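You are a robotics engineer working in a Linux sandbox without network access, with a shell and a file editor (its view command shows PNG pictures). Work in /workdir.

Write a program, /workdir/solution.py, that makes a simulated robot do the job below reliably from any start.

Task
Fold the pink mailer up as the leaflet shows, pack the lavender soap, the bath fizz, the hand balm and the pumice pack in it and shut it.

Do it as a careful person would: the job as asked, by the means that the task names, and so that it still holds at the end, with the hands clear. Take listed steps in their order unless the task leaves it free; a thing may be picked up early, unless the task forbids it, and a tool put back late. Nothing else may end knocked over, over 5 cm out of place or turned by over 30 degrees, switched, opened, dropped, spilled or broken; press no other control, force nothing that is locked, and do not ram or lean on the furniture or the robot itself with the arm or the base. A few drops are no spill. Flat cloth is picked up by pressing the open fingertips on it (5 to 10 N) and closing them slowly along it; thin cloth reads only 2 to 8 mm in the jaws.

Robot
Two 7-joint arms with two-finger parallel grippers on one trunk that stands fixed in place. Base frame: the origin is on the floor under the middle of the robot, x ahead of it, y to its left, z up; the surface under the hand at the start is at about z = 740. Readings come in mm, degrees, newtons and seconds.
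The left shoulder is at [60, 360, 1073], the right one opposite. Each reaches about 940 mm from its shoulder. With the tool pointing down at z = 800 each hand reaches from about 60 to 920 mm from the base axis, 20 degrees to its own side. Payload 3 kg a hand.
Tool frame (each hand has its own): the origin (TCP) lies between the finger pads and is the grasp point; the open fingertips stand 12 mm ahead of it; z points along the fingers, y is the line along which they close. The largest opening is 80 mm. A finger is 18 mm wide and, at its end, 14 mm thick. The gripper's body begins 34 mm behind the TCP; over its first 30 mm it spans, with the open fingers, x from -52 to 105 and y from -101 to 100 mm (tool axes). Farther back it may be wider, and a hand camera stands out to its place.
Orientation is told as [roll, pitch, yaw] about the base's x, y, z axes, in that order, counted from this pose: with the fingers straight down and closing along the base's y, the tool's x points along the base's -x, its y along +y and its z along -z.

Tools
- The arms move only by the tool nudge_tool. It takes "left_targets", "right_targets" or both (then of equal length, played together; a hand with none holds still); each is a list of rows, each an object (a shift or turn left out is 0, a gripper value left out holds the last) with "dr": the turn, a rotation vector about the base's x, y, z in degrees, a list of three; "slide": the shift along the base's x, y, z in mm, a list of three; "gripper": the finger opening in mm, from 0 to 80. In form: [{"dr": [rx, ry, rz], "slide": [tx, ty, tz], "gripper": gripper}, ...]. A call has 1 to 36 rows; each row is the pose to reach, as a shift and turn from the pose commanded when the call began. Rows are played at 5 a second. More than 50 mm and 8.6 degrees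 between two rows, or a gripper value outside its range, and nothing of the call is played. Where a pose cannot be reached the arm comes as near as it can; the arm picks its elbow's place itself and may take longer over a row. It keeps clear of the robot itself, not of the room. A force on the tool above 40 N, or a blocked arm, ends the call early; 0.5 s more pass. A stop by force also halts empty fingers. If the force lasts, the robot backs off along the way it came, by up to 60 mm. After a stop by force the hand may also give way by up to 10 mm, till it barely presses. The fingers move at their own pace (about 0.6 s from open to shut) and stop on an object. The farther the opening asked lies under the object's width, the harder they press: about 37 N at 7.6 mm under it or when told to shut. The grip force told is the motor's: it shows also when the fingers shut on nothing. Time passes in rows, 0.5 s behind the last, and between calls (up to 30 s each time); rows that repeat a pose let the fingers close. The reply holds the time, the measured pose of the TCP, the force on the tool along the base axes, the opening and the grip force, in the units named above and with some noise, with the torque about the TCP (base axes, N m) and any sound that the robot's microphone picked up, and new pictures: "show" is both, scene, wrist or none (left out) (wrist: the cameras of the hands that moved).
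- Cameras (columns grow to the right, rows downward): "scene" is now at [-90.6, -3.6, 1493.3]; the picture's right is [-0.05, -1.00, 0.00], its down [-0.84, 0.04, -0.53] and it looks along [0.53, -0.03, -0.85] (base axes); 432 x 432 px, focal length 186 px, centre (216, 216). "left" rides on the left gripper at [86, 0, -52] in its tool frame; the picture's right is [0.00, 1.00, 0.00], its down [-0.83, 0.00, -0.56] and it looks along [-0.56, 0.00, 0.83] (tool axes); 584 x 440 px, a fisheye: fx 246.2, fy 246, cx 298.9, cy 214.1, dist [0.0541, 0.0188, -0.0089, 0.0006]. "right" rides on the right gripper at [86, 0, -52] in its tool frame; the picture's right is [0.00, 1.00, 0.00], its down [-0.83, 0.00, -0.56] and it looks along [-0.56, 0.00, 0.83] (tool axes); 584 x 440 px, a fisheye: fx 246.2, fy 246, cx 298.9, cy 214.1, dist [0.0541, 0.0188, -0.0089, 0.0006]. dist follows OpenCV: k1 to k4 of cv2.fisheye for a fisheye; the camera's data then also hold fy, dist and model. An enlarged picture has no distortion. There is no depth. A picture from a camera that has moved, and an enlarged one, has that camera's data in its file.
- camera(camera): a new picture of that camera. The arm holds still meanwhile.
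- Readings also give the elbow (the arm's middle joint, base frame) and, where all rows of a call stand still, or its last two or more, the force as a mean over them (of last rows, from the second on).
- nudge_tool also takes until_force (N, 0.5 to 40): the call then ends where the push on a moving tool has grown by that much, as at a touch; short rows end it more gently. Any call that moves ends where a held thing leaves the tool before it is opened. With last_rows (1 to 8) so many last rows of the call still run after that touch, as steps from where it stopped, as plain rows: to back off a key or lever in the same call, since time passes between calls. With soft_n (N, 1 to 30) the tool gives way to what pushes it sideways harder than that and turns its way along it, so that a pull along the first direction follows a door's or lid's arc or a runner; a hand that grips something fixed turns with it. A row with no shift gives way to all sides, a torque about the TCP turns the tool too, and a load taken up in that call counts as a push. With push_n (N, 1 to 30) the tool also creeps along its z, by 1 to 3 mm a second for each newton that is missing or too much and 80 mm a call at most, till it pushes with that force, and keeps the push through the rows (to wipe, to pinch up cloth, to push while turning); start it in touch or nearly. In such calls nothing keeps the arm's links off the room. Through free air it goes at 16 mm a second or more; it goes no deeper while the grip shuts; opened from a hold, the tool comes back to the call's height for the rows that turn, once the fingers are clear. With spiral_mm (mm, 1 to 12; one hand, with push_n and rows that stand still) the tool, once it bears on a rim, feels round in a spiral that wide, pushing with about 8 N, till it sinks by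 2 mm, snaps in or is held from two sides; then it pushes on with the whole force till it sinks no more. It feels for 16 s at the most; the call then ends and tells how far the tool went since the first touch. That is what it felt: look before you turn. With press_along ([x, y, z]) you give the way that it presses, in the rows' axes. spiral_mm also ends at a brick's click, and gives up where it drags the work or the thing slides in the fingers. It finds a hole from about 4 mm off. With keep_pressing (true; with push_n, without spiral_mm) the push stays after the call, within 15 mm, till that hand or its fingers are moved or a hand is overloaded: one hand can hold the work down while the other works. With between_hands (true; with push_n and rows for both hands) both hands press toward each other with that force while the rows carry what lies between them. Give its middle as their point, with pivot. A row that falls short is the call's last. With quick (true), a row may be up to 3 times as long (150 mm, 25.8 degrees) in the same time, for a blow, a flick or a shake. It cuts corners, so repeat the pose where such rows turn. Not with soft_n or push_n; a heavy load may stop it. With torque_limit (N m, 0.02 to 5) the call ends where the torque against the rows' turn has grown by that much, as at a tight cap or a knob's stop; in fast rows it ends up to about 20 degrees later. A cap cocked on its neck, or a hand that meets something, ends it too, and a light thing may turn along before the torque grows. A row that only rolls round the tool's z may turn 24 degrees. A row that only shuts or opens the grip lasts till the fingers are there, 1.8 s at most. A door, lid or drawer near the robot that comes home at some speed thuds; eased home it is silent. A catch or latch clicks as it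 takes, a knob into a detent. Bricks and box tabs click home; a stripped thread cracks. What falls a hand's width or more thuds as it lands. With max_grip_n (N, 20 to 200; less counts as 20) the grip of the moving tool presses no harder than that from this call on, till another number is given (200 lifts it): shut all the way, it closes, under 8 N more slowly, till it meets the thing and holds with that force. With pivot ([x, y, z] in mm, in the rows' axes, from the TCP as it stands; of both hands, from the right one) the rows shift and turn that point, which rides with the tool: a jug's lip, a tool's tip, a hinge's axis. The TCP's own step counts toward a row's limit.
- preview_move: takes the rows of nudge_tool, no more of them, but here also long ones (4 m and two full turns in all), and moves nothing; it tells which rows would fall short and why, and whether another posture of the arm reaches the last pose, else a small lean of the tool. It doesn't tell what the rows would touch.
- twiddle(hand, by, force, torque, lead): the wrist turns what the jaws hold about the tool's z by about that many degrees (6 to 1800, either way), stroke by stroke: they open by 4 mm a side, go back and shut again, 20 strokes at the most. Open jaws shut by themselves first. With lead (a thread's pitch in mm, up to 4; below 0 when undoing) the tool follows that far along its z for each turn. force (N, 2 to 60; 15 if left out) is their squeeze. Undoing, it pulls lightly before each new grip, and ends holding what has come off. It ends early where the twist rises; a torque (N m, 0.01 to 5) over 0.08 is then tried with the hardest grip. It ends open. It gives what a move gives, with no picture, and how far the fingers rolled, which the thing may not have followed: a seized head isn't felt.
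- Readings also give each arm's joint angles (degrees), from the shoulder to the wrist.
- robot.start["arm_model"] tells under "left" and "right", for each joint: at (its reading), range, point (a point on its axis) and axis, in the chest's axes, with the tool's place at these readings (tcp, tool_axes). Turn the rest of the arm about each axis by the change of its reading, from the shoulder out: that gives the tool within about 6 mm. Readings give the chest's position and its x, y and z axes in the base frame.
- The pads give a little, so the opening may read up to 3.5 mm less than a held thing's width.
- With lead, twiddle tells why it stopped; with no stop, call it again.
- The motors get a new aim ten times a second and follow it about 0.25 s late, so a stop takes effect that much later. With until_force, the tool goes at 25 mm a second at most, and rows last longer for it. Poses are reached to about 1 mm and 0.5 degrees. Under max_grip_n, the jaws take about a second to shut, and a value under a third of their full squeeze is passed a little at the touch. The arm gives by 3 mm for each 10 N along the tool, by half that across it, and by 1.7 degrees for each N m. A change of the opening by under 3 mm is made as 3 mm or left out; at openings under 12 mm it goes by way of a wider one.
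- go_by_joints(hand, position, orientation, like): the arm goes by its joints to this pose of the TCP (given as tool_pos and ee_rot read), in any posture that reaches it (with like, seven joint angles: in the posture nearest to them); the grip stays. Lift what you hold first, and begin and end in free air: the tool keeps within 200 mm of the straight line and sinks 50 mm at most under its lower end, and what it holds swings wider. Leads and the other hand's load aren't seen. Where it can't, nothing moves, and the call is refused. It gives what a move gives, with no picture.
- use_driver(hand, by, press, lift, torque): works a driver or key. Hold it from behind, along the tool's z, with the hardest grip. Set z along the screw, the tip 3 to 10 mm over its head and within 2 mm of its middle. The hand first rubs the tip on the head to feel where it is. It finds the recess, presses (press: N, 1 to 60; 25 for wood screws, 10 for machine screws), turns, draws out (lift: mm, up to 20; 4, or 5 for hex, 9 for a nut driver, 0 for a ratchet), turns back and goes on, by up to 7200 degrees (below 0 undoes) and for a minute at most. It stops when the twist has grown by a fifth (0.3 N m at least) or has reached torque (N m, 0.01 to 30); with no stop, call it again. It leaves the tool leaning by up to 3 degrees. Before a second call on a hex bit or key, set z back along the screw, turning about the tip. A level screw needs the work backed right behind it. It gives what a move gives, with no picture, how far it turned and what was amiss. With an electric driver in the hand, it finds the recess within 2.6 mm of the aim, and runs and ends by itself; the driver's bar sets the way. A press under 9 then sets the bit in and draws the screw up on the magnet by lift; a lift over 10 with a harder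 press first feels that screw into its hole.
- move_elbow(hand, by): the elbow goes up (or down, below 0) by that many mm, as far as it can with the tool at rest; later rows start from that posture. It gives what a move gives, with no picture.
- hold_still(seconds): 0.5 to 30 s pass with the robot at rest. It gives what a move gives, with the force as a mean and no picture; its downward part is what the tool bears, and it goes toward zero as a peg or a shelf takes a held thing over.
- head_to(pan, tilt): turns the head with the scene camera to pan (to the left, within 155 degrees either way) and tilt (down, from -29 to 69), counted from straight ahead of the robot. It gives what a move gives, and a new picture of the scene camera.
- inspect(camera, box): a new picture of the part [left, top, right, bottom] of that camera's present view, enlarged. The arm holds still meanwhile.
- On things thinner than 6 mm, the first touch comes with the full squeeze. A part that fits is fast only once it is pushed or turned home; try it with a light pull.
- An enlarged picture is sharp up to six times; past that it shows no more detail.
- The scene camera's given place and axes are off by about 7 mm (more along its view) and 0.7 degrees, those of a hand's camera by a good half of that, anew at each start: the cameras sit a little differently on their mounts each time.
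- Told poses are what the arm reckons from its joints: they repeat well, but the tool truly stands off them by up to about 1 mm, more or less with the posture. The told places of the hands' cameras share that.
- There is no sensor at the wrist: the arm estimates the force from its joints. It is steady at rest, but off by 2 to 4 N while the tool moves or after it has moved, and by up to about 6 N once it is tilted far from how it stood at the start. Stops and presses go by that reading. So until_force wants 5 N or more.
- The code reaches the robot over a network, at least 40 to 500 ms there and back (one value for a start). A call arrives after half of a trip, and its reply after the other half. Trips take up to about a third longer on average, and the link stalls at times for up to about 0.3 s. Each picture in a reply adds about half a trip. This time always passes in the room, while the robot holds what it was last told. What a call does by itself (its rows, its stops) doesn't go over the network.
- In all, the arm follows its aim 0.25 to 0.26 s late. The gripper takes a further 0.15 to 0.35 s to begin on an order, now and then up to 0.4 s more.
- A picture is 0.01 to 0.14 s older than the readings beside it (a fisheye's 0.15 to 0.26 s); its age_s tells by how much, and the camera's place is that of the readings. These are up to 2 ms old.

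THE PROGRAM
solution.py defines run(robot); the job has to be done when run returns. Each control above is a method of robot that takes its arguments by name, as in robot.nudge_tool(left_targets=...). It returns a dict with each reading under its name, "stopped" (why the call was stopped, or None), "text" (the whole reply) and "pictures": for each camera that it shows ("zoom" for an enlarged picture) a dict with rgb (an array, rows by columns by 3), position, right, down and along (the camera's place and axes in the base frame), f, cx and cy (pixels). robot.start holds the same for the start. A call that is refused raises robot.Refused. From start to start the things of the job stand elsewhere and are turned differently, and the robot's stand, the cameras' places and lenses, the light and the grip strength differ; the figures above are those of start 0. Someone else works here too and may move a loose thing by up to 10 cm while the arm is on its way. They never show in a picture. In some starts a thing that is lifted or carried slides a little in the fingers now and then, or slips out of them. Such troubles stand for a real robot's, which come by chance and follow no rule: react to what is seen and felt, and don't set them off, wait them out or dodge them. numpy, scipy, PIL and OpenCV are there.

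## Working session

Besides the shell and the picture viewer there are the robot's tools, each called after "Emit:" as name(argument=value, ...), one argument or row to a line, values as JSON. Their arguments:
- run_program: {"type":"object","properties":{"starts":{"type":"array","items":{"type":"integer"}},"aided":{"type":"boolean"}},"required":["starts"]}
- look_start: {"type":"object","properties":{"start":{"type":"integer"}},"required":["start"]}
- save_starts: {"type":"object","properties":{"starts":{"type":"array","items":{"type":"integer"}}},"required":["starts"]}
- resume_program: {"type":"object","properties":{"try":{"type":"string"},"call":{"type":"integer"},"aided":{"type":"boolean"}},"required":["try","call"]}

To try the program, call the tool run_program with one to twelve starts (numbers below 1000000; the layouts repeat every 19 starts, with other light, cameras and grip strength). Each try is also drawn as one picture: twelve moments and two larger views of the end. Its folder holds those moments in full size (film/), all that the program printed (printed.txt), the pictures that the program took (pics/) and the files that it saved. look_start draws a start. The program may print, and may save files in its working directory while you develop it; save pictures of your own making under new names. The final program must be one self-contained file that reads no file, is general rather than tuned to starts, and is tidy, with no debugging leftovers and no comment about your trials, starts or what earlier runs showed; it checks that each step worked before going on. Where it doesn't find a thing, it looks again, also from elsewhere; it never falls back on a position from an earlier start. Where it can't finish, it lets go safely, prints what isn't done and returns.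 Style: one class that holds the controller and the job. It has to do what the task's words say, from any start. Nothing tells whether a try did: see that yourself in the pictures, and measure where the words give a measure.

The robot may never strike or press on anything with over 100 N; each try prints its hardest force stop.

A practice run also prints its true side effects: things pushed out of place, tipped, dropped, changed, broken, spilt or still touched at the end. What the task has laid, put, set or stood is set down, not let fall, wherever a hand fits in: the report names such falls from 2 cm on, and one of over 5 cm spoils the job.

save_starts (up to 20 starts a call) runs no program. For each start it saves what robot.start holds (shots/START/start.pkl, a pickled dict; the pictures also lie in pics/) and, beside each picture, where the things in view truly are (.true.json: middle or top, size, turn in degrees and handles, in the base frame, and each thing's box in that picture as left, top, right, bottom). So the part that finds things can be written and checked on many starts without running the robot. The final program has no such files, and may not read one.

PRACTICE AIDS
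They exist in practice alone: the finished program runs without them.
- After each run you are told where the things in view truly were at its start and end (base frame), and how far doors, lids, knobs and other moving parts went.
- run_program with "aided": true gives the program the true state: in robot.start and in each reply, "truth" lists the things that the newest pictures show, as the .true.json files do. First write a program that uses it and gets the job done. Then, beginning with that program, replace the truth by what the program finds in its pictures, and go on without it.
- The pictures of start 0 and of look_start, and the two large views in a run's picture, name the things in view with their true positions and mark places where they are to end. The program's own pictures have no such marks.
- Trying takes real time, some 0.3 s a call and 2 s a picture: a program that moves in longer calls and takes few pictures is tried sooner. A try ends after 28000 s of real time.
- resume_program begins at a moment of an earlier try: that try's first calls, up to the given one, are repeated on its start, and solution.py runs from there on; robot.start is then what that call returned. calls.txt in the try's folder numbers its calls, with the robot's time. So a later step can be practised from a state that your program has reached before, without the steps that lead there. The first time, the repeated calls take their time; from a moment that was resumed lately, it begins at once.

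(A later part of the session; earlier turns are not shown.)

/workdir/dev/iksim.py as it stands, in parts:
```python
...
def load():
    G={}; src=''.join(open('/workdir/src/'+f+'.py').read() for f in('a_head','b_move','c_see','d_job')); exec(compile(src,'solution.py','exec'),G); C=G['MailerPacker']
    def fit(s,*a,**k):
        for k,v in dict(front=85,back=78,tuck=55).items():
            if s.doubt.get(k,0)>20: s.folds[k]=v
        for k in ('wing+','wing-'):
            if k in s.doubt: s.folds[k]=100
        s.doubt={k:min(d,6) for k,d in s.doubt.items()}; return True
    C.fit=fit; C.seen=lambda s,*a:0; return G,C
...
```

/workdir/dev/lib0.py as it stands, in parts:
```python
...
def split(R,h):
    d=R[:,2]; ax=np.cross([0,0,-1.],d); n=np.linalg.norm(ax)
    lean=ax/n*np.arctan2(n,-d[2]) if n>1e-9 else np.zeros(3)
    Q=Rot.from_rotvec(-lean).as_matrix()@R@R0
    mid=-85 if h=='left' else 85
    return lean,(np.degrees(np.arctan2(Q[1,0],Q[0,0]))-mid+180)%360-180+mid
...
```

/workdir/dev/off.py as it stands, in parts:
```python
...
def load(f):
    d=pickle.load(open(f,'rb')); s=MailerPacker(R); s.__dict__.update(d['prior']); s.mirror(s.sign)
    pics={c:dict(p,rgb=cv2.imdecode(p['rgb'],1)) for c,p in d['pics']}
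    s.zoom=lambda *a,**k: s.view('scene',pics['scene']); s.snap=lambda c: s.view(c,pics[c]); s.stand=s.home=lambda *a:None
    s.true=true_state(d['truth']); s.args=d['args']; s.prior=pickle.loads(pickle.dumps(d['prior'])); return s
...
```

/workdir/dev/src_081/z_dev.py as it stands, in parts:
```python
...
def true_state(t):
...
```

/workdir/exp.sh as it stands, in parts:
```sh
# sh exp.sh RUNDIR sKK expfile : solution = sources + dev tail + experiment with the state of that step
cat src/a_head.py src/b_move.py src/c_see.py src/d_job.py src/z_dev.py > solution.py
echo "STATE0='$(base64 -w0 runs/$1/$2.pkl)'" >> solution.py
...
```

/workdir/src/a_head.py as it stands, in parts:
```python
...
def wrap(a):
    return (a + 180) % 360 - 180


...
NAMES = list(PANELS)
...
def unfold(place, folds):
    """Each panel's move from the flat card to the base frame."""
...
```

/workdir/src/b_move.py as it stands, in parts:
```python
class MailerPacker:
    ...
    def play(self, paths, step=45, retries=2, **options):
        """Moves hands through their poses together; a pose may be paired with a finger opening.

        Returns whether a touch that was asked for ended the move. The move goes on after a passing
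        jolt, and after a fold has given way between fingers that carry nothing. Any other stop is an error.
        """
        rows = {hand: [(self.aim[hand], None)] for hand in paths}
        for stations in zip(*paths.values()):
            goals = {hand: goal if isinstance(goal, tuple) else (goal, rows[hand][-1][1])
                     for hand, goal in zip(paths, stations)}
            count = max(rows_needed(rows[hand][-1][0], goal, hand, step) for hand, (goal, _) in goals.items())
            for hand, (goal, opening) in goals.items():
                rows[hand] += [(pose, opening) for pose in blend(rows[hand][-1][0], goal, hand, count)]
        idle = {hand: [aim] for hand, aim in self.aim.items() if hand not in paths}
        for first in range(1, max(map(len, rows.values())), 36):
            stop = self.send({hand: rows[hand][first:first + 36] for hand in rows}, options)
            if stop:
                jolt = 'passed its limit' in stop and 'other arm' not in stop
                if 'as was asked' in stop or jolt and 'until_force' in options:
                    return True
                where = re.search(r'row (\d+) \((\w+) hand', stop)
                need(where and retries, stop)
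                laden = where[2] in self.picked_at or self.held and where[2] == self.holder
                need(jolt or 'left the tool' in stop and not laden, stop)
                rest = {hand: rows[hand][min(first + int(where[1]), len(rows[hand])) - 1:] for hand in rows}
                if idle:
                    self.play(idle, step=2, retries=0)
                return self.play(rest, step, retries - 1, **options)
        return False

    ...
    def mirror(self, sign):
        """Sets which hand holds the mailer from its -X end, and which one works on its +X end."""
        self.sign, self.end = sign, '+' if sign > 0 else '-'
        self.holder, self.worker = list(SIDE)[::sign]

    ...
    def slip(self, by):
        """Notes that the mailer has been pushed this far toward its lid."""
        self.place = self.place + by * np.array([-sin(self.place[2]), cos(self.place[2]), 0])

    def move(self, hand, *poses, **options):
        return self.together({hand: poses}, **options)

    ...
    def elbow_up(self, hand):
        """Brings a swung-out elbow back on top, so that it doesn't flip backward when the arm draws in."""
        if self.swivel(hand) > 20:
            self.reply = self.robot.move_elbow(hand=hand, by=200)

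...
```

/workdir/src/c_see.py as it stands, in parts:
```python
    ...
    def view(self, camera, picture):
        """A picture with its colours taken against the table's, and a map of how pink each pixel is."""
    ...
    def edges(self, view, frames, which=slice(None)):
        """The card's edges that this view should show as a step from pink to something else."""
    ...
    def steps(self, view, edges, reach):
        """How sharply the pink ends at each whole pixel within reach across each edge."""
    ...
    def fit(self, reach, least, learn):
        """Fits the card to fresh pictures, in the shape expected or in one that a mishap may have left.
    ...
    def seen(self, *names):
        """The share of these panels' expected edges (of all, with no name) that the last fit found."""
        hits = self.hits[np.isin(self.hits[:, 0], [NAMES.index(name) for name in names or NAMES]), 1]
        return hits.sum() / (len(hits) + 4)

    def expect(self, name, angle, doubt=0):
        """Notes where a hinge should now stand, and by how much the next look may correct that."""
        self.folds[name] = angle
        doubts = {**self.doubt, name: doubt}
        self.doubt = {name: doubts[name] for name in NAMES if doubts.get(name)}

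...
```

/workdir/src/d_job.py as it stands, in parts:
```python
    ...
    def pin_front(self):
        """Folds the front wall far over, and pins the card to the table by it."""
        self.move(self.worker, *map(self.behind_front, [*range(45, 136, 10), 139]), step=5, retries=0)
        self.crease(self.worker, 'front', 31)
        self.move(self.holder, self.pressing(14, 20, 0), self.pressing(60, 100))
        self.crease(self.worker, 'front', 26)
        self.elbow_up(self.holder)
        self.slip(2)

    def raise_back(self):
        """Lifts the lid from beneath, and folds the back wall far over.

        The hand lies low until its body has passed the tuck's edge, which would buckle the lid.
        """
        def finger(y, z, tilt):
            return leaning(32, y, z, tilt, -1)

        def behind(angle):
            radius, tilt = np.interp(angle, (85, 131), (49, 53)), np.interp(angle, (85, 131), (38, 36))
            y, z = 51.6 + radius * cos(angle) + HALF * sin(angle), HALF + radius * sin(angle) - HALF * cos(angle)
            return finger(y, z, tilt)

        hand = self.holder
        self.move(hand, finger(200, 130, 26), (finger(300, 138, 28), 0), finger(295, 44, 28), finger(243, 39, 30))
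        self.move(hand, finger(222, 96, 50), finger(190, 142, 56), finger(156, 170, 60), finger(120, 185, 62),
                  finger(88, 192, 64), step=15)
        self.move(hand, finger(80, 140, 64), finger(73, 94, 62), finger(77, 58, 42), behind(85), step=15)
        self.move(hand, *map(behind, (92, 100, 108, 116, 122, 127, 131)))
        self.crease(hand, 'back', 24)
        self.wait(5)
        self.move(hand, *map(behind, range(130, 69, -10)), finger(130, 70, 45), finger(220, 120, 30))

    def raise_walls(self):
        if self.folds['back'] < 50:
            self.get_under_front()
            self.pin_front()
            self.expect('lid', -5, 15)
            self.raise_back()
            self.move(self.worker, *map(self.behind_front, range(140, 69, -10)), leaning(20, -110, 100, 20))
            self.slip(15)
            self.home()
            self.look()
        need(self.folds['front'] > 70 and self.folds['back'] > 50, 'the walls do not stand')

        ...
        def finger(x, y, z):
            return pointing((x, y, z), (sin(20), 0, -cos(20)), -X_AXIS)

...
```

```bash
cd /workdir && python3 - <<'E'
import pickle
s=pickle.load(open('shots/11/start.pkl','rb'))
m=s['arm_model']['left']
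print(m if len(str(m))<2500 else str(m)[:2500])
E
cat dev/arm.py | head -60; grep -h -A1 "passed its limit" runs/07[78]_*/log.txt runs/081_*/log.txt | grep -v "FAILED\|^--" | cut -c1-175 | grep -A1 -v "^    q" | cut -c1-175 | head -90
```

```text
{'at': [8.78, -10.26, 6.21, 129.9, 1.29, 60.3, 14.31], 'range': [[-164.0, 164.0], [-99.0, 99.0], [-164.0, 164.0], [6.0, 174.0], [-164.0, 164.0], [-33.0, 179.0], [-209.0, 119.0]], 'point': [[60.0, 360.0, 0.0], [60.0, 360.0, 0.0], [4.4, 368.6, 310.9], [82.8, 347.5, 325.6], [445.2, 253.4, 207.0], [445.2, 253.4, 207.0], [530.5, 231.7, 100.0]], 'axis': [[0.0, 0.0, -1.0], [0.1527, 0.9883, 0.0], [0.176, -0.0272, -0.984], [0.2569, 0.9662, 0.0193], [-0.842, 0.214, 0.4953], [0.2461, 0.9692, -0.0004], [-0.0001, 0.0004, 1.0]], 'slides': [False, False, False, False, False, False, False], 'tcp': [530.5, 231.7, 0.0], 'tool_axes': [[-1.0, -0.001, -0.0001], [-0.001, 1.0, -0.0004], [0.0001, -0.0004, -1.0]]}
import pickle,numpy as np,sys
sys.path.insert(0,'dev')
from lib0 import *
ST=pickle.load(open('shots/11/start.pkl','rb')); AM=ST['arm_model']; CH=np.array(ST['chest position'])
def chain(h,q):
    M=np.eye(4); pts=[]; m=AM[h]
    for p,ax,at,a in zip(np.array(m['point']),m['axis'],m['at'],q):
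        pts.append((M@[*p,1])[:3]+CH); M=M@T(p)@T(R=rot(ax,a-at))@T(-p)
    return np.array(pts),T(CH)@M@T(m['tcp'],np.array(m['tool_axes']).T)
if __name__=='__main__':
    print(AM['right']); np.set_printoptions(precision=0,suppress=True,linewidth=160)
    for n,l,r in (('0',[28.6,12.6,21.4,130.1,-7.2,38.3,55.1],[33.5,35.5,-8.8,90.1,6.2,54.8,22.7]),('1',[-117.3,-25.7,154.8,150,57.7,12.3,-14.4],[31.9,31.9,13.6,129.4,79.2,12.8,-127.4]),('5',[-1.9,32.2,37.2,131.3,100.4,22.8,-157.3],[-43.9,57.1,49.2,142.3,-56.5,2.1,-44.7]),('18',[-47.6,-70.6,111.7,148.4,98.1,62.3,-14.4],[19.5,36.2,10.9,121.7,-16.5,23.6,43.5]),('054',[-33.3,48.2,64.6,131.8,-67.1,46.2,79.6],[-121.1,45.4,128.9,151.1,-37.1,66.5,34.5])):
        for h,q in (('left',l),('right',r)):
            p,M=chain(h,q); print(n,h,'elbow',p[3],'wrist',p[5],'j7',p[6],'tcp',M[:3,3])
 64 t77 lay_out:901 L[142 116 0.7] F[1 -0 2] w8.2 box[-0 2 0 0]  NOTE stopped in row 7 (left hand): the force on the tool passed its limit at 40 N (the readings are from after
    q [-4 27 24 146 -52 14 69] [6 31 18 134 -29 19 49]
 98 t147 let_go:461 L[50 -59 63.5] F[-2 0 2] w16.0 box[5 17 2 10] fr=68 ba=16 NOTE stopped in row 2 (right hand): the force on the tool passed its limit at 40 N (the readings 
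    q [-46 62 61 118 -20 38 -66] [19 42 25 122 37 -4 -72]
112 t160 pin_front:983 L[33 -72 43.2] F[-2 -2 -0] w0.0 q[-56 62 60] box[2 12 2 1] fr=61 ba=16 NOTE stopped in row 9 (right hand): the force on the tool passed its limit at 40 
    q [-56 62 60 138 -44 21 -53] [20 39 29 126 52 2 -102]
113 t162 let_go:459 L[33 -73 43.1] F[-0 -3 -0] w15.7 box[1 12 2 -0] fr=61 ba=17 
137 t208 pin_front:983 L[34 -76 42.5] F[-0 1 0] w0.0 q[22 24 -1] box[-1 8 3 1] fr=59 ba=16 NOTE stopped in row 8 (right hand): the force on the tool passed its limit at 40 N (
    q [22 24 -1 134 75 39 -133] [20 37 28 127 57 4 -108]
138 t209 let_go:459 L[34 -77 42.6] F[2 -0 -1] w15.5 box[-1 7 2 1] fr=60 ba=16 
267 t447 latch_side:1171 R[95 -9 17.0] F[1 -3 1] w9.3 box[-0 0 1 -1] in+=108 to+=72 fr=87 NOTE stopped in row 7 (right hand): the force on the tool passed its limit at 40 N (t
    q [38 22 0 144 -9 11 -42] [-5 31 32 136 -46 22 66]
 85 t142 pin_front:983 R[34 -81 38.2] F[1 -1 -1] w0.0 q[-47 48 56] box[-0 9 3 2] fr=50 ba=16 NOTE stopped in row 6 (left hand): the force on the tool passed its limit at 40 N 
    q [19 40 30 125 48 0 -96] [-47 48 56 140 -1 14 -91]
 86 t143 let_go:459 R[35 -82 38.0] F[2 -3 -1] w15.4 box[-2 9 3 1] fr=49 ba=16 
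110 t194 pin_front:983 R[34 -79 40.6] F[1 -2 -2] w0.0 q[19 26 -0] box[-1 8 3 2] fr=53 ba=16 NOTE stopped in row 7 (left hand): the force on the tool passed its limit at 40 N (
    q [21 39 28 125 55 1 -101] [19 26 -0 132 71 40 -136]
111 t196 let_go:459 R[35 -79 40.6] F[2 -1 -1] w15.4 box[-1 7 3 2] fr=55 ba=16 
108 t144 pin_front:983 L[34 -90 27.6] F[2 -4 -1] w0.0 q[-51 54 53] box[1 9 3 1] fr=36 ba=16 NOTE stopped in row 2 (right hand): the force on the tool passed its limit at 40 N 
    q [-51 54 53 143 -29 6 -72] [20 39 30 126 55 1 -102]
109 t145 let_go:459 L[34 -90 27.5] F[2 -2 -1] w16.0 box[-0 9 3 -0] fr=36 ba=16 
120 t174 crease:979 R[36 -18 25.6] F[3 0 7] w0.0 box[4 7 0 2] fr=141 ba=15 fe+=-15 fe-=-15 NOTE stopped in row 4 (right hand): the force on the tool passed its limit at 42 N (
    q [12 42 32 126 29 1 -85] [-41 60 56 130 -18 21 -66]
122 t177 crease:979 R[38 -20 22.5] F[1 -1 7] w0.0 box[6 11 0 3] fr=139 ba=16 fe+=-10 fe-=-10 NOTE stopped in row 7 (right hand): the force on the tool passed its limit at 42 N
    q [12 42 32 126 29 2 -85] [-41 60 55 130 -18 21 -66]
 82 t104 prise_base:947 L[-28 -132 0.6] F[-0 -2 -2] w0.0 box[-1 1 1 -0]  NOTE stopped in row 7 (left hand): the force on the tool passed its limit at 40 N (the readings are fr
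    q [15 22 5 152 -18 6 36] [6 38 40 132 67 -5 -115]
 95 t151 pin_front:991 L[34 -52 47.8] F[-0 -4 -4] w0.0 q[-41 51 56] box[2 14 2 1] fr=81 ba=16 NOTE stopped in row 14 (right hand): the force on the tool passed its limit at 40
    q [-41 51 56 130 -2 27 -78] [13 42 31 126 27 2 -81]
 96 t153 let_go:461 L[34 -52 47.4] F[-0 -4 -5] w15.6 box[-0 17 1 0] fr=79 ba=17 
121 t200 pin_front:991 L[33 -70 43.9] F[-1 -2 -4] w0.0 q[15 28 5] box[0 9 2 1] fr=67 ba=16 NOTE stopped in row 9 (right hand): the force on the tool passed its limit at 40 N (
    q [15 28 5 127 65 41 -125] [14 40 30 126 38 2 -92]
122 t201 let_go:461 L[33 -69 44.0] F[0 -2 -4] w15.6 box[-2 10 2 -1] fr=67 ba=16 
357 t631 shut:1310 L[-28 -50 72.8] F[0 2 0] w57.5 box[-0 -7 0 2] tu=98 li=79 fr=88 wi-=98 ba=90 NOTE stopped in row 6 (left hand): the force on the tool passed its limit at 44
    q [28 17 13 140 -14 21 -37] [-30 61 56 94 -32 87 -142]
 74 t116 prise_base:947 R[-28 -132 0.4] F[1 -0 -1] w0.0 box[-0 -1 1 -0]  NOTE stopped in row 7 (right hand): the force on the tool passed its limit at 40 N (the readings are f
    q [8 36 36 132 64 -1 -113] [32 22 -4 152 17 6 12]
110 t216 turn_round:1051 L[-36 107 25.4] F[-1 -0 0] w3.0 box[13 32 1 -92] fe-=-13 fr=90 ba=77 li=-12 fe+=-13 NOTE stopped in row 16 (left hand): the force on the tool passed i
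    q [-22 40 53 137 -64 35 -7] [-2 -12 -11 141 -3 50 -12]
 35 t51 let_go:459 R[-298 255 18.2] F[2 -0 4] w0.0 box[0 1 0 -0]  NOTE stopped in row 4 (right hand): the force on the tool passed its limit at 40 N (the readings are from aft
    q [-3 13 -10 143 5 25 -17] [8 29 2 131 -3 20 64]
201 t392 latch_side:1187 L[94 -10 17.6] F[-2 -0 -2] w9.2 box[-2 1 1 -0] in-=111 to-=69 fr=82 NOTE stopped in row 3 (left hand): the force on the tool passed its limit at 40 N 
    q [-9 32 35 136 -49 24 68] [-58 69 69 139 -45 11 -56]
```

```bash
cd /workdir && cat dev/vt.py | head -50; ls runs/083_start87/*.pkl | tr '\n' ' '
```

```text
import pickle,glob,sys,time
src=open('/workdir/dev/p0.py').read()+'''
class V:
    def __init__(self):
        self.mounts={c:np.zeros(7) for c in ('scene','left','right')}; self.beige={}; self.folds={}; self.place=np.array([500.,0,0])
        self.trust=np.diag(1/np.ravel(list(MOUNT_DOUBT.values()))**2)
'''+open('/workdir/dev/p2.py').read()+open('/workdir/dev/p3.py').read()
exec(src)
np.set_printoptions(precision=1,suppress=True,linewidth=200)
TN={'front wall':'front','back wall':'back','lid':'lid','tuck flap':'tuck'}
for a,b in (('left','-'),('right','+')):
    TN.update({a+' outer wall':'outer'+b,a+' wall top':'top'+b,a+' inner wall':'inner'+b,a+' front ear':'front ear'+b,a+' back ear':'back ear'+b,a+' lid wing':'wing'+b})
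def truth(d):
    t={k.replace('pink mailer ',''):v for k,v in d['truth'].items()}; m=t['pink mailer']; folds={TN[k]:v['now'] for k,v in t.items() if k in TN}
    A=[(0,0)]; Q=[m['centre'][:2]]; F=unfold((0,0,0),folds)
    for k,n in TN.items():
        if k in t and n in('front','back','outer+','outer-','top+','top-','inner+','inner-','lid','tuck') and all(p in folds or p=='base' for p in anc(n)):
            A.append(moved(F[NAMES.index(n)],PANELS[n][1][:2].mean(0))[:2]); Q.append(t[k]['pivot'][:2])
    A,Q=np.array(A,float),np.array(Q); a0,b0=A.mean(0),Q.mean(0); H=(A-a0).T@(Q-b0)
    a=np.degrees(np.arctan2(H[0,1]-H[1,0],H[0,0]+H[1,1])) if np.abs(A).max()>90 else m['yaw']
    a=m['yaw']+np.clip(wrap(a-m['yaw']),-.5,.5)
    return np.array([*(b0-turn((0,0,1),a)[:2,:2]@a0),a]),folds
def anc(n): return [] if PANELS[n][0] is None else [PANELS[n][0]]+anc(PANELS[n][0])
def draw(v,views,scale=1.5):
    ims=[]
    for w in views:
        im=cv2.resize(w['rgb'],None,fx=scale,fy=scale,interpolation=cv2.INTER_CUBIC); e=v.edges(w,unfold(v.place,v.folds)); st=v.steps(w,e,1).max(1)
        for p,s in zip(e['pixels'],st): cv2.circle(im,tuple(((p+.5)*scale*16-8).astype(int)),20,(0,255,0) if s>.35 else (255,0,0),-1,cv2.LINE_AA,4)
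        ims.append(cv2.copyMakeBorder(im,0,int(440*scale)-im.shape[0],0,0,0))
    return np.hstack(ims)[...,::-1]
def load(f): return pickle.load(open(f,'rb'))
runs/083_start87/f01_take_stock.pkl runs/083_start87/f02_take_stock.pkl runs/083_start87/f03_clear_table.pkl runs/083_start87/f04_lay_out.pkl runs/083_start87/f05_lay_out.pkl runs/083_start87/f06_get_under_front.pkl runs/083_start87/f07_insist.pkl runs/083_start87/f08_get_under_front.pkl runs/083_start87/f09_insist.pkl runs/083_start87/f10_get_under_front.pkl runs/083_start87/f11_insist.pkl runs/083_start87/f12_get_under_front.pkl runs/083_start87/f13_raise_walls.pkl runs/083_start87/f14_insist.pkl runs/083_start87/f15_turn_round.pkl runs/083_start87/f16_check_ear.pkl runs/083_start87/f17_check_ear.pkl runs/083_start87/f18_steady_lid.pkl runs/083_start87/f19_steady_lid.pkl runs/083_start87/f20_check_side.pkl runs/083_start87/f21_steady_front.pkl runs/083_start87/f22_check_ear.pkl runs/083_start87/f23_check_ear.pkl runs/083_start87/f24_check_side.pkl runs/083_start87/f25_pack.pkl runs/083_start87/f26_pack.pkl runs/083_start87/f27_insist.pkl runs/083_start87/f28_pack.pkl runs/083_start87/f29_pack.pkl runs/083_start87/f30_fold_flaps.pkl runs/083_start87/f31_shut.pkl runs/083_start87/s00.pkl runs/083_start87/s01.pkl runs/083_start87/s02.pkl runs/083_start87/s03.pkl runs/083_start87/s04.pkl runs/083_start87/s05.pkl runs/083_start87/s06.pkl runs/083_start87/s07.pkl runs/083_start87/s08.pkl runs/083_start87/s09.pkl runs/083_start87/s10.pkl runs/083_start87/s11.pkl runs/083_start87/s12.pkl runs/083_start87/s13.pkl runs/083_start87/s14.pkl runs/083_start87/s15.pkl runs/083_start87/s16.pkl 
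```

```bash
cd /workdir && cat > dev/refit.py <<'E'
"""Offline replay of saved fits with the current src."""
import pickle,glob,sys,os,tempfile,numpy as np,cv2
G={}; cwd=os.getcwd(); os.chdir(tempfile.mkdtemp())
exec(compile(''.join(open('/workdir/src/'+f).read() for f in ('a_head.py','b_move.py','c_see.py','d_job.py','z_dev.py')),'s','exec'),G); os.chdir(cwd); globals().update({k:v for k,v in G.items() if k[0]!='_'})
def load(f):
    d=pickle.load(open(f,'rb')); v=MailerPacker.__new__(MailerPacker); v.__dict__.update(d['prior']); v.mirror(v.sign)
    v.folds={**dict.fromkeys(NAMES,0),**v.folds}
    pics=[(c,dict(p,rgb=cv2.imdecode(p['rgb'],1))) for c,p in d['pics']][-3:]
    v.zoom=lambda *a: v.view('scene',pics[0][1]); v.snap=lambda h: v.view(h,dict(pics[1:])[h])
    return v,d
def draw(v,scale=1.2):
    ims=[]
    for w in v.views:
        im=cv2.resize(w['rgb'],None,fx=scale,fy=scale,interpolation=cv2.INTER_CUBIC); e=v.edges(w,unfold(v.place,v.folds)); st=v.steps(w,e,1).max(1)
        for p,s in zip(e['pixels'],st): cv2.circle(im,tuple(((p+.5)*scale*16-8).astype(int)),16,(0,255,0) if s>.35 else (255,0,0),-1,cv2.LINE_AA,4)
        ims.append(cv2.copyMakeBorder(im,0,int(440*scale)-im.shape[0],0,0,0))
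    return np.hstack(ims)[...,::-1]
E
cat > /tmp/t1.py <<'E'
exec(open('/workdir/dev/refit.py').read())
for f in sorted(glob.glob('runs/08[13]_*/f*_raise_walls.pkl')):
    out=f[5:16]
    for ears in (0,-14):
        v,d=load(f); tp,tf=true_state(d['truth'])
        v.expect('front ear+',ears); v.expect('front ear-',ears)
        ok=v.fit(*d['args']); e=v.place-tp; e[2]=wrap(e[2])
        out+=' | seen %.2f err %s fr %.0f/%.0f (%.1f) ba %.0f/%.0f'%(v.seen(),np.round(e,1),v.folds['front'],tf.get('front',-1),v.seen('front'),v.folds['back'],tf.get('back',-1))
    print(out,'fe',tf.get('front ear+'),tf.get('front ear-'))
E
python3 /tmp/t1.py
```

```text
081_start57 | seen 0.83 err [-0.3 -0.4 -0. ] fr 88/88 (0.7) ba 78/-1 | seen 0.88 err [-0.2 -0.4 -0.1] fr 88/88 (0.6) ba 79/-1 fe -13.2 None
081_start59 | seen 0.81 err [ 0.3  1.  -0.2] fr 89/88 (0.7) ba 80/80 | seen 0.87 err [ 0.3  0.6 -0.1] fr 88/88 (0.7) ba 80/80 fe -11.8 -11.8
081_start63 | seen 0.83 err [ 0.  -0.5  0.3] fr 87/89 (0.6) ba 77/78 | seen 0.87 err [ 0.  -0.8  0.3] fr 88/89 (0.6) ba 77/78 fe -13.2 -13.2
081_start65 | seen 0.74 err [-0.9 -0.  -0.2] fr 85/88 (0.4) ba 79/79 | seen 0.83 err [-0.7  0.2 -0.3] fr 88/88 (0.5) ba 79/79 fe -11.4 -11.4
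081_start66 | seen 0.83 err [ 0.8 -1.   0.1] fr 88/88 (0.7) ba 78/78 | seen 0.88 err [ 0.6 -1.1  0.1] fr 89/88 (0.6) ba 78/78 fe -13.1 -13.1
081_start67 | seen 0.81 err [ 0.9  0.4 -0.1] fr 89/88 (0.7) ba 78/78 | seen 0.86 err [ 0.8  0.4 -0.1] fr 89/88 (0.7) ba 78/78 fe -13.2 -13.2
081_start68 | seen 0.75 err [ 0.3  1.  -0.1] fr 86/89 (0.6) ba 80/80 | seen 0.82 err [ 0.4  1.1 -0.1] fr 88/89 (0.6) ba 80/80 fe -13.1 -13.1
081_start71 | seen 0.76 err [-0.   0.2  0. ] fr 88/88 (0.7) ba 79/79 | seen 0.84 err [0.3 0.3 0. ] fr 88/88 (0.7) ba 79/79 fe -12.9 -12.9
081_start72 | seen 0.82 err [0.9 0.  0.4] fr 82/82 (0.7) ba 80/80 | seen 0.81 err [ 0.9 -0.   0.4] fr 82/82 (0.7) ba 80/80 fe -4.8 -4.8
081_start73 | seen 0.83 err [ 1.1  1.  -0.2] fr 89/90 (0.6) ba 79/80 | seen 0.88 err [ 1.1  1.  -0.2] fr 88/90 (0.6) ba 79/80 fe -16.9 -16.9
081_start74 | seen 0.74 err [-0.3  0.8  0.2] fr 84/88 (0.5) ba 79/79 | seen 0.84 err [-0.4  1.1  0.2] fr 87/88 (0.6) ba 79/79 fe -13.1 -13.1
081_start75 | seen 0.68 err [0.1 0.8 0.3] fr 83/88 (0.4) ba 81/81 | seen 0.79 err [0.1 0.8 0.3] fr 89/88 (0.6) ba 81/81 fe -10.6 -10.6
083_start76 | seen 0.61 err [ 0.9 -0.   0.1] fr 87/88 (0.5) ba 79/79 | seen 0.65 err [ 0.9 -0.1  0.1] fr 88/88 (0.5) ba 79/79 fe -12.2 None
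083_start77 | seen 0.83 err [-0.5  0.6  0.3] fr 89/90 (0.7) ba 76/77 | seen 0.86 err [-0.5  0.8  0.2] fr 89/90 (0.6) ba 76/77 fe -16.5 -16.2
083_start78 | seen 0.79 err [-0.3  0.2 -0.1] fr 89/90 (0.6) ba 79/79 | seen 0.84 err [-0.3  0.1 -0.1] fr 88/90 (0.6) ba 79/79 fe -16.7 -16.6
083_start79 | seen 0.77 err [ 0.5 -0.   0.2] fr 85/89 (0.6) ba 79/79 | seen 0.84 err [0.6 0.2 0.1] fr 88/89 (0.6) ba 79/79 fe -12.6 -12.6
083_start80 | seen 0.82 err [0.2 0.1 0.1] fr 89/90 (0.6) ba 78/79 | seen 0.85 err [0.2 0.2 0.1] fr 88/90 (0.5) ba 78/79 fe -17.5 -17.2
083_start81 | seen 0.75 err [-1.1 -1.6 -0.2] fr 88/88 (0.7) ba 80/80 | seen 0.83 err [-1.1 -1.4 -0.3] fr 88/88 (0.7) ba 80/80 fe -12.7 -12.7
083_start82 | seen 0.82 err [ 1.   0.1 -0.1] fr 89/90 (0.7) ba 78/79 | seen 0.88 err [ 1.   0.1 -0.1] fr 89/90 (0.7) ba 78/79 fe -17.2 -17.0
083_start83 | seen 0.82 err [ 0.7  0.1 -0.2] fr 89/89 (0.7) ba 78/78 | seen 0.88 err [ 0.7 -0.1 -0.2] fr 89/89 (0.7) ba 78/78 fe -12.8 -12.8
083_start84 | seen 0.74 err [ 1.5  0.2 -0.1] fr 87/89 (0.5) ba 77/77 | seen 0.81 err [ 1.6 -0.3 -0. ] fr 88/89 (0.5) ba 77/77 fe -15.9 -16.2
083_start85 | seen 0.77 err [ 0.3 -1.3 -0.1] fr 86/89 (0.4) ba 77/78 | seen 0.88 err [ 0.3 -1.4 -0.1] fr 89/89 (0.7) ba 77/78 fe -12.5 -12.5
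083_start86 | seen 0.81 err [ 0.8  0.4 -0.3] fr 89/89 (0.6) ba 78/78 | seen 0.86 err [ 0.8  0.4 -0.3] fr 89/89 (0.6) ba 78/78 fe -13.4 -13.4
083_start87 | seen 0.69 err [1.8 1.  0.2] fr 71/89 (0.4) ba 77/77 | seen 0.83 err [1.9 0.8 0.3] fr 89/89 (0.7) ba 77/77 fe None -15.3
```

```bash
cd /workdir && cat > /tmp/t2.py <<'E'
exec(open('/workdir/dev/refit.py').read())
from multiprocessing import Pool
import collections
def one(f):
    res=[]
    for ears in (0,-14):
        v,d=load(f); tp,tf=true_state(d['truth'])
        if tp is None or v.folds['front']<60: return None
        n=0
        for k in ('front ear+','front ear-'):
            if v.folds[k]==0: v.folds[k]=ears; n+=1
        if not n: return None
        ok=v.fit(*d['args']); e=v.place-tp; e[2]=wrap(e[2]); res.append((v.seen(),np.hypot(*e[:2]),abs(e[2]),ok))
    return f.split('_',2)[2][4:-4],res,[tf.get(k,np.nan) for k in ('front ear+','front ear-')]
R=collections.defaultdict(list)
with Pool(6) as p:
    for r in p.map(one,sorted(glob.glob('runs/08[13]_*/f*.pkl'))):
        if r: R[r[0]].append(r[1])
for k,v in R.items():
    v=np.array(v,float); print(k,len(v),'mean',v.mean(0).round(2).tolist(),'min seen',v[:,:,0].min(0).round(2),'max err',v[:,:,1].max(0).round(1),v[:,:,2].max(0).round(1))
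E
nproc; OMP_NUM_THREADS=1 python3 /tmp/t2.py; grep -h "^# f" runs/083*/log.txt | awk '{w=$3; s=$6; n[w]++; if(!(w in m)||s<m[w])m[w]=s; t[w]+=s; if($4!="ok=1")b[w]++} END{for(w in n) print w,n[w],"min",m[w],"mean",t[w]/n[w],"bad",b[w]+0}' | sort -t: -k2 -n
```

```text
2
_round 24 mean [[0.56, 1.24, 0.16, 1.0], [0.61, 1.21, 0.14, 1.0]] min seen [0.49 0.54] max err [2.5 2.4] [0.4 0.3]
k_ear 48 mean [[0.62, 1.09, 0.13, 1.0], [0.64, 1.05, 0.12, 1.0]] min seen [0.51 0.53] max err [2.3 2.1] [0.4 0.4]
dy_lid 49 mean [[0.71, 1.06, 0.14, 1.0], [0.74, 1.06, 0.14, 1.0]] min seen [0.54 0.58] max err [2.2 2.3] [0.4 0.4]
k_side 25 mean [[0.81, 1.42, 0.13, 1.0], [0.85, 1.48, 0.12, 1.0]] min seen [0.7  0.76] max err [2.9 2.7] [0.3 0.3]
dy_front 24 mean [[0.48, 1.64, 0.24, 1.0], [0.51, 1.55, 0.21, 1.0]] min seen [0.38 0.42] max err [2.7 2.6] [0.6 0.5]
st 2 mean [[0.75, 1.6, 0.09, 1.0], [0.8, 1.93, 0.06, 1.0]] min seen [0.69 0.78] max err [1.8 1.9] [0.1 0.1]
under_front 2 mean [[0.8, 2.13, 0.06, 1.0], [0.7, 2.17, 0.05, 1.0]] min seen [0.78 0.66] max err [2.1 2.2] [0.1 0.1]
clear_table:826 12 min 0.80 mean 0.886667 bad 0
pack:852 48 min 0.75 mean 0.826875 bad 0
take_stock:861 12 min 0.80 mean 0.885833 bad 0
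take_stock:863 12 min 0.69 mean 0.834167 bad 0
lay_out:906 12 min 0.56 mean 0.765833 bad 0
lay_out:915 12 min 0.76 mean 0.893333 bad 0
get_under_front:963 19 min 0.70 mean 0.803684 bad 0
raise_walls:1033 12 min 0.61 mean 0.768333 bad 0
turn_round:1060 12 min 0.49 mean 0.5575 bad 0
check_ear:1066 48 min 0.39 mean 0.571667 bad 0
steady_front:1073 12 min 0.38 mean 0.464167 bad 0
steady_lid:1123 12 min 0.58 mean 0.650833 bad 0
steady_lid:1129 12 min 0.62 mean 0.775833 bad 0
check_side:1200 24 min 0.70 mean 0.81 bad 0
fold_flaps:1267 12 min 0.62 mean 0.681667 bad 0
shut:1321 12 min 0.53 mean 0.659167 bad 0
insist:1331 15 min 0.69 mean 0.863333 bad 0
```

```bash
cd /workdir && python3 - <<'E'
def sub(p,*pairs):
    s=open(p).read()
    for a,b in pairs:
        assert s.count(a)==1,(p,a,s.count(a)); s=s.replace(a,b)
    open(p,'w').write(s)
sub('src/d_job.py',("""            self.expect('lid', -5, 15)
            self.raise_back()
""","""            self.raise_back()
"""),("""        self.elbow_up(self.holder)
        self.slip(2)
""","""        self.elbow_up(self.holder)
        self.slip(2)
        for end in '+-':
            self.expect('front ear' + end, -14)
"""),("""        hand = self.holder
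        self.move(hand, finger(200, 130, 26),""","""        hand = self.holder
        self.expect('lid', -5, 15)
        self.move(hand, finger(200, 130, 26),"""))
sub('src/b_move.py',("return self.play(rest, step, retries - 1, **options)","return self.play(rest, min(step, 12), retries - 1, **options)"),
("The move goes on after a passing\n        jolt, and after a fold has given way between fingers that carry nothing. Any other stop is an error.",
 "The move goes on, slowly, after a passing\n        jolt, and after a fold has given way between fingers that carry nothing. Any other stop is an error."))
E
grep -h "FAILED" runs/06[1-9]_*/log.txt runs/07*_*/log.txt runs/08*_*/log.txt | sed -E 's/row [0-9]+ \((left|right)/row N (X/; s/(lavender soap|bath fizz|hand balm|pumice pack)/GIFT/g' | cut -c1-150 | sort | uniq -c | sort -rn
```

```text
     45 !! FAILED raise the front and back walls RuntimeError('the front wall did not come up')
     27 !! FAILED fold up the first side RuntimeError('the side has sprung open')
     24 !! FAILED raise the front and back walls RuntimeError('stopped in row N (X hand): the force on the tool passed its limit at 40 N (the readings are fro
     13 !! FAILED turn the mailer round RuntimeError('the left hand could not reach its pose')
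     12 !! FAILED raise the front and back walls RuntimeError('the walls do not stand')
     12 !! FAILED put the gifts aside RuntimeError('the GIFT is not between the fingers')
      9 !! FAILED put the gifts aside RuntimeError('stopped in row N (X hand): the held thing left the tool; the commanded pose is now the measured one')
      9 !! FAILED pack the GIFT RuntimeError('stopped in row N (X hand): the held thing left the tool; the commanded pose is now the measured one')
      6 !! FAILED raise the front and back walls RuntimeError('the back wall is in the way')
      6 !! FAILED fold up the first side RuntimeError('stopped in row N (X hand): the force on the tool passed its limit at 48 N (the readings are from after 
      5 !! FAILED shut the lid RuntimeError('the lid is not down')
      5 !! FAILED raise the front and back walls RuntimeError('stopped in row N (X hand): the arm was blocked (hand on something outside); the commanded pose 
      4 !! FAILED turn the mailer round RuntimeError('stopped in row N (X hand): the force on the tool passed its limit at 40 N (the readings are from after t
      4 !! FAILED put the gifts aside RuntimeError('the fingers met something')
      4 !! FAILED pack the GIFT RuntimeError('the right hand could not reach its pose')
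      4 !! FAILED pack the GIFT RuntimeError('the GIFT is not between the fingers')
      4 !! FAILED lay the card out RuntimeError('the table was not felt')
      4 !! FAILED crease the wings and the tuck RuntimeError('the flaps have sprung back')
      3 !! FAILED raise the front and back walls RuntimeError('stopped in row N (X hand): the arm was blocked (forearm on something outside); the commanded po
      2 !! FAILED raise the front and back walls RuntimeError('the right hand could not reach its pose')
      2 !! FAILED raise the front and back walls RuntimeError('stopped in row N (X hand): the arm was blocked (arm near the other arm); the commanded pose is 
      2 !! FAILED pack the GIFT RuntimeError('the fingers met something')
      2 !! FAILED fold up the first side RuntimeError('stopped in row N (X hand): the held thing left the tool; the commanded pose is now the measured one')
      2 !! FAILED fold up the first side RuntimeError('stopped in row N (X hand): the force on the tool passed its limit at 51 N (the readings are from after 
      2 !! FAILED fold up the first side RuntimeError('stopped in row N (X hand): the force on the tool passed its limit at 44 N (the readings are from after 
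      1 !! FAILED turn the mailer round RuntimeError('stopped in row N (X hand): the force on the tool passed its limit at 41 N (the readings are from after t
      1 !! FAILED shut the lid RuntimeError('stopped in row N (X hand): the held thing left the tool; the commanded pose is now the measured one')
      1 !! FAILED raise the front and back walls RuntimeError('the mailer is not to be seen')
      1 !! FAILED raise the front and back walls RuntimeError('the left hand could not reach its pose')
      1 !! FAILED raise the front and back walls RuntimeError('stopped in row N (X hand): the force on the tool passed its limit at 47 N (the readings are fro
      1 !! FAILED raise the front and back walls RuntimeError('stopped in row N (X hand): the force on the tool passed its limit at 46 N (the readings are fro
      1 !! FAILED raise the front and back walls RuntimeError('stopped in row N (X hand): the force on the tool passed its limit at 44 N (the readings are fro
      1 !! FAILED raise the front and back walls RuntimeError('stopped in row N (X hand): the force on the tool passed its limit at 43 N (the readings are fro
      1 !! FAILED raise the front and back walls RuntimeError('stopped in row N (X hand): the arm was blocked (forearm on the other arm); the commanded pose i
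      1 !! FAILED fold up the first side RuntimeError('stopped in row N (X hand): the force on the tool passed its limit at 52 N (the readings are from after 
      1 !! FAILED fold up the first side RuntimeError('stopped in row N (X hand): the force on the tool passed its limit at 49 N (the readings are from after 
      1 !! FAILED fold up the first side RuntimeError('stopped in row N (X hand): the force on the tool passed its limit at 47 N (the readings are from after 
      1 !! FAILED fold up the first side RuntimeError('stopped in row N (X hand): the force on the tool passed its limit at 43 N (the readings are from after 
      1 !! FAILED fold up the first side RuntimeError('stopped in row N (X hand): the force on the tool passed its limit at 42 N (the readings are from after 
      1 !! FAILED fold in the first back ear RuntimeError('the back ear has sprung back')
```

```bash
cd /workdir && sed -n '/== 13/,/== 14/p' runs/083_start87/log.txt | cut -c1-200; grep -h "packed" runs/083_start*/log.txt | awk '{print $2,$3,$4,$5,$6,$7,$8,$9}' | sort | uniq -c | head -70
```

```text
== 13 pack the hand balm call 322 t=532
323 t534 pick:780 R[471 -50 89.8] F[-1 -1 0] w49.8 box[1 -3 0 0]  
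  spot hand balm [425 -468 180] true[421 -470 749 -180 0]
325 t536 pick:787 R[470 -59 32.4] F[0 -3 3] w49.8 box[1 -3 0 0]  
326 t537 pick:788 R[470 -58 6.7] F[1 -1 0] w49.8 box[1 -3 0 0]  
327 t540 pick:789 R[470 -58 6.8] F[1 -1 0] w29.0 box[1 -3 0 0]  
328 t541 pick:791 R[469 -59 34.4] F[0 -0 -1] w29.0 box[1 -3 0 0]  
329 t543 pack:847 R[-150 -21 40.8] F[-0 -2 -1] w12.5 box[-1 -3 0 -0] fr=89 ba=89 li=-5 NOTE stopped in row 9 (right hand): the held thing left the tool; the commanded pose is now the measured one
    q [5 -29 0 154 -0 55 5] [41 19 -11 146 12 16 19]
!! FAILED pack the hand balm RuntimeError('stopped in row 9 (right hand): the held thing left the tool; the commanded pose is now the measured one')
330 t544 home:442 L[329 -54 280.2] F[1 0 0] w45.9 box[-1 -3 0 -0] fr=89 ba=89 li=-5 
331 t545 let_go:461 R[-150 -21 40.8] F[-0 -2 -1] w15.8 box[-1 -3 0 -0] fr=89 ba=89 li=-5 
332 t547 let_go:462 R[-151 -22 96.1] F[1 -2 -1] w15.8 box[-1 -3 0 -0] li=-5 fr=89 ba=89 
333 t549 let_go:463 R[-174 -21 239.9] F[1 -2 2] w15.8 box[-1 -3 0 -0] li=-5 fr=89 ba=89 
334 t550 home:442 R[-329 -47 280.3] F[-0 -1 -0] w15.8 box[-1 -3 0 -0]  
# f27 insist:1331 ok=1 seen 0.80 n492 cpu0.2 at[480 -0 -91] err[2.4 0.3 -0.2] li=-5/?(0.4)
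  packed hand balm False [214 -16 9 -0 0]
338 t552 find_gifts:717 L[330 -54 280.2] F[-0 -1 -1] w45.9 R[-331 -46 280.5] F[-0 0 1] w15.8 box[-0 -2 0 -0]  
  spot hand balm [463 -211 179] true[460 -214 749 179 0]
343 t555 pick:780 R[-212 -16 89.7] F[-1 -2 0] w50.2 box[-0 -3 0 -0] li=-5 fr=89 ba=89 
  spot hand balm [463 -212 179] true[460 -214 749 179 0]
345 t556 pick:787 R[-213 -24 31.6] F[1 -2 -0] w50.2 box[-0 -3 0 -0] fr=89 ba=89 li=-5 
346 t557 pick:788 R[-213 -24 7.3] F[0 -2 -1] w50.2 box[-0 -3 0 -0] fr=89 ba=89 li=-5 
347 t559 pick:789 R[-213 -24 7.5] F[0 -2 -0] w29.0 box[-0 -3 0 -0] fr=89 ba=89 li=-5 
348 t560 pick:791 R[-212 -25 35.0] F[0 -1 1] w29.0 box[-0 -3 0 -0] fr=89 ba=89 li=-5 
349 t563 pack:847 R[-34 -6 29.7] F[1 -2 0] w29.0 box[-0 -3 0 -0] fr=89 ba=89 li=-5 
350 t564 pack:848 R[-35 -4 16.0] F[-0 -1 0] w29.0 box[-0 -3 0 -0] fr=89 ba=89 li=-5 
351 t566 pack:849 R[-35 -4 16.1] F[-0 -1 0] w36.0 box[-0 -3 0 -0] fr=89 ba=89 li=-5 
352 t568 pack:850 R[-199 -25 110.3] F[0 -1 0] w36.0 box[-0 -3 0 -0] li=-5 fr=89 ba=89 
353 t570 home:442 R[-329 -47 279.9] F[-0 -1 -1] w36.0 box[-0 -2 0 -0]  
# f28 pack:852 ok=1 seen 0.87 n493 cpu0.2 at[480 0 -91] err[2.5 0.5 -0.1] li=-5/?(0.4)
  packed hand balm True [34 5 12 -0 0]
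== 14 pack the pumice pack call 356 t=570
      1 bath fizz True [-32 9 30 -0 0]
      1 bath fizz True [-33 11 30 0 0]
      1 bath fizz True [-33 7 30 -0 0]
      1 bath fizz True [-33 7 30 0 0]
      1 bath fizz True [-33 8 30 0 0]
      1 bath fizz True [-33 8 30 1 0]
      1 bath fizz True [-34 10 30 -0 0]
      1 bath fizz True [-34 9 30 -0 0]
      1 bath fizz True [-34 9 30 -1 0]
      1 bath fizz True [-35 10 30 0 0]
      1 bath fizz True [-35 8 30 -0 0]
      1 bath fizz True [-35 9 30 -0 0]
      1 hand balm False [214 -16 9 -0 0]
      1 hand balm True [33 6 12 -0 0]
      1 hand balm True [34 1 12 -0 0]
      1 hand balm True [34 1 12 0 0]
      1 hand balm True [34 3 12 0 0]
      1 hand balm True [34 4 12 0 0]
      1 hand balm True [34 5 12 -0 0]
      2 hand balm True [34 5 12 -1 0]
      1 hand balm True [35 3 12 1 0]
      1 hand balm True [35 5 12 0 0]
      1 hand balm True [35 6 12 0 0]
      1 hand balm True [36 4 12 0 0]
      1 lavender soap True [-33 4 12 1 0]
      1 lavender soap True [-33 5 12 -0 0]
      2 lavender soap True [-33 5 12 0 0]
      1 lavender soap True [-34 2 12 -0 0]
      2 lavender soap True [-34 5 12 -0 0]
      1 lavender soap True [-34 5 12 0 0]
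      1 lavender soap True [-34 6 12 0 0]
      1 lavender soap True [-35 5 12 -0 0]
      2 lavender soap True [-35 6 12 0 0]
      1 pumice pack True [33 7 30 -0 0]
      1 pumice pack True [33 7 30 0 0]
      1 pumice pack True [33 8 30 -0 0]
      1 pumice pack True [33 9 30 -0 0]
      1 pumice pack True [34 7 30 -0 0]
      1 pumice pack True [34 8 30 -0 0]
      1 pumice pack True [34 8 30 0 0]
      1 pumice pack True [34 9 30 0 0]
      1 pumice pack True [35 10 30 0 0]
      1 pumice pack True [35 8 30 -0 0]
      1 pumice pack True [36 6 30 0 0]
      1 pumice pack True [36 9 30 0 0]
```

```bash
cd /workdir && ls pics | head -30; ls runs | head -30; grep -l "leaflet" -r dev/*.py | head; find . -iname "*leaf*" | head
```

```text
a.png
c63.png
hands.png
leaf.png
rect.png
sheet.png
survey.png
top.png
top_s.png
002_start1
003_start0
004_start11
005_start11
006_start11
007_start11
008_start11
009_start11
010_start11
011_start11
012_start11
013_start11
014_start11
015_start11
016_start11
017_start11
018_start11
019_start11
020_start11
021_start11
022_start11
023_start11
024_start11
025_start11
026_start11
027_start11
028_start11
029_start11
030_start11
031_start11
dev/final.py
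./pics/leaf.png
```

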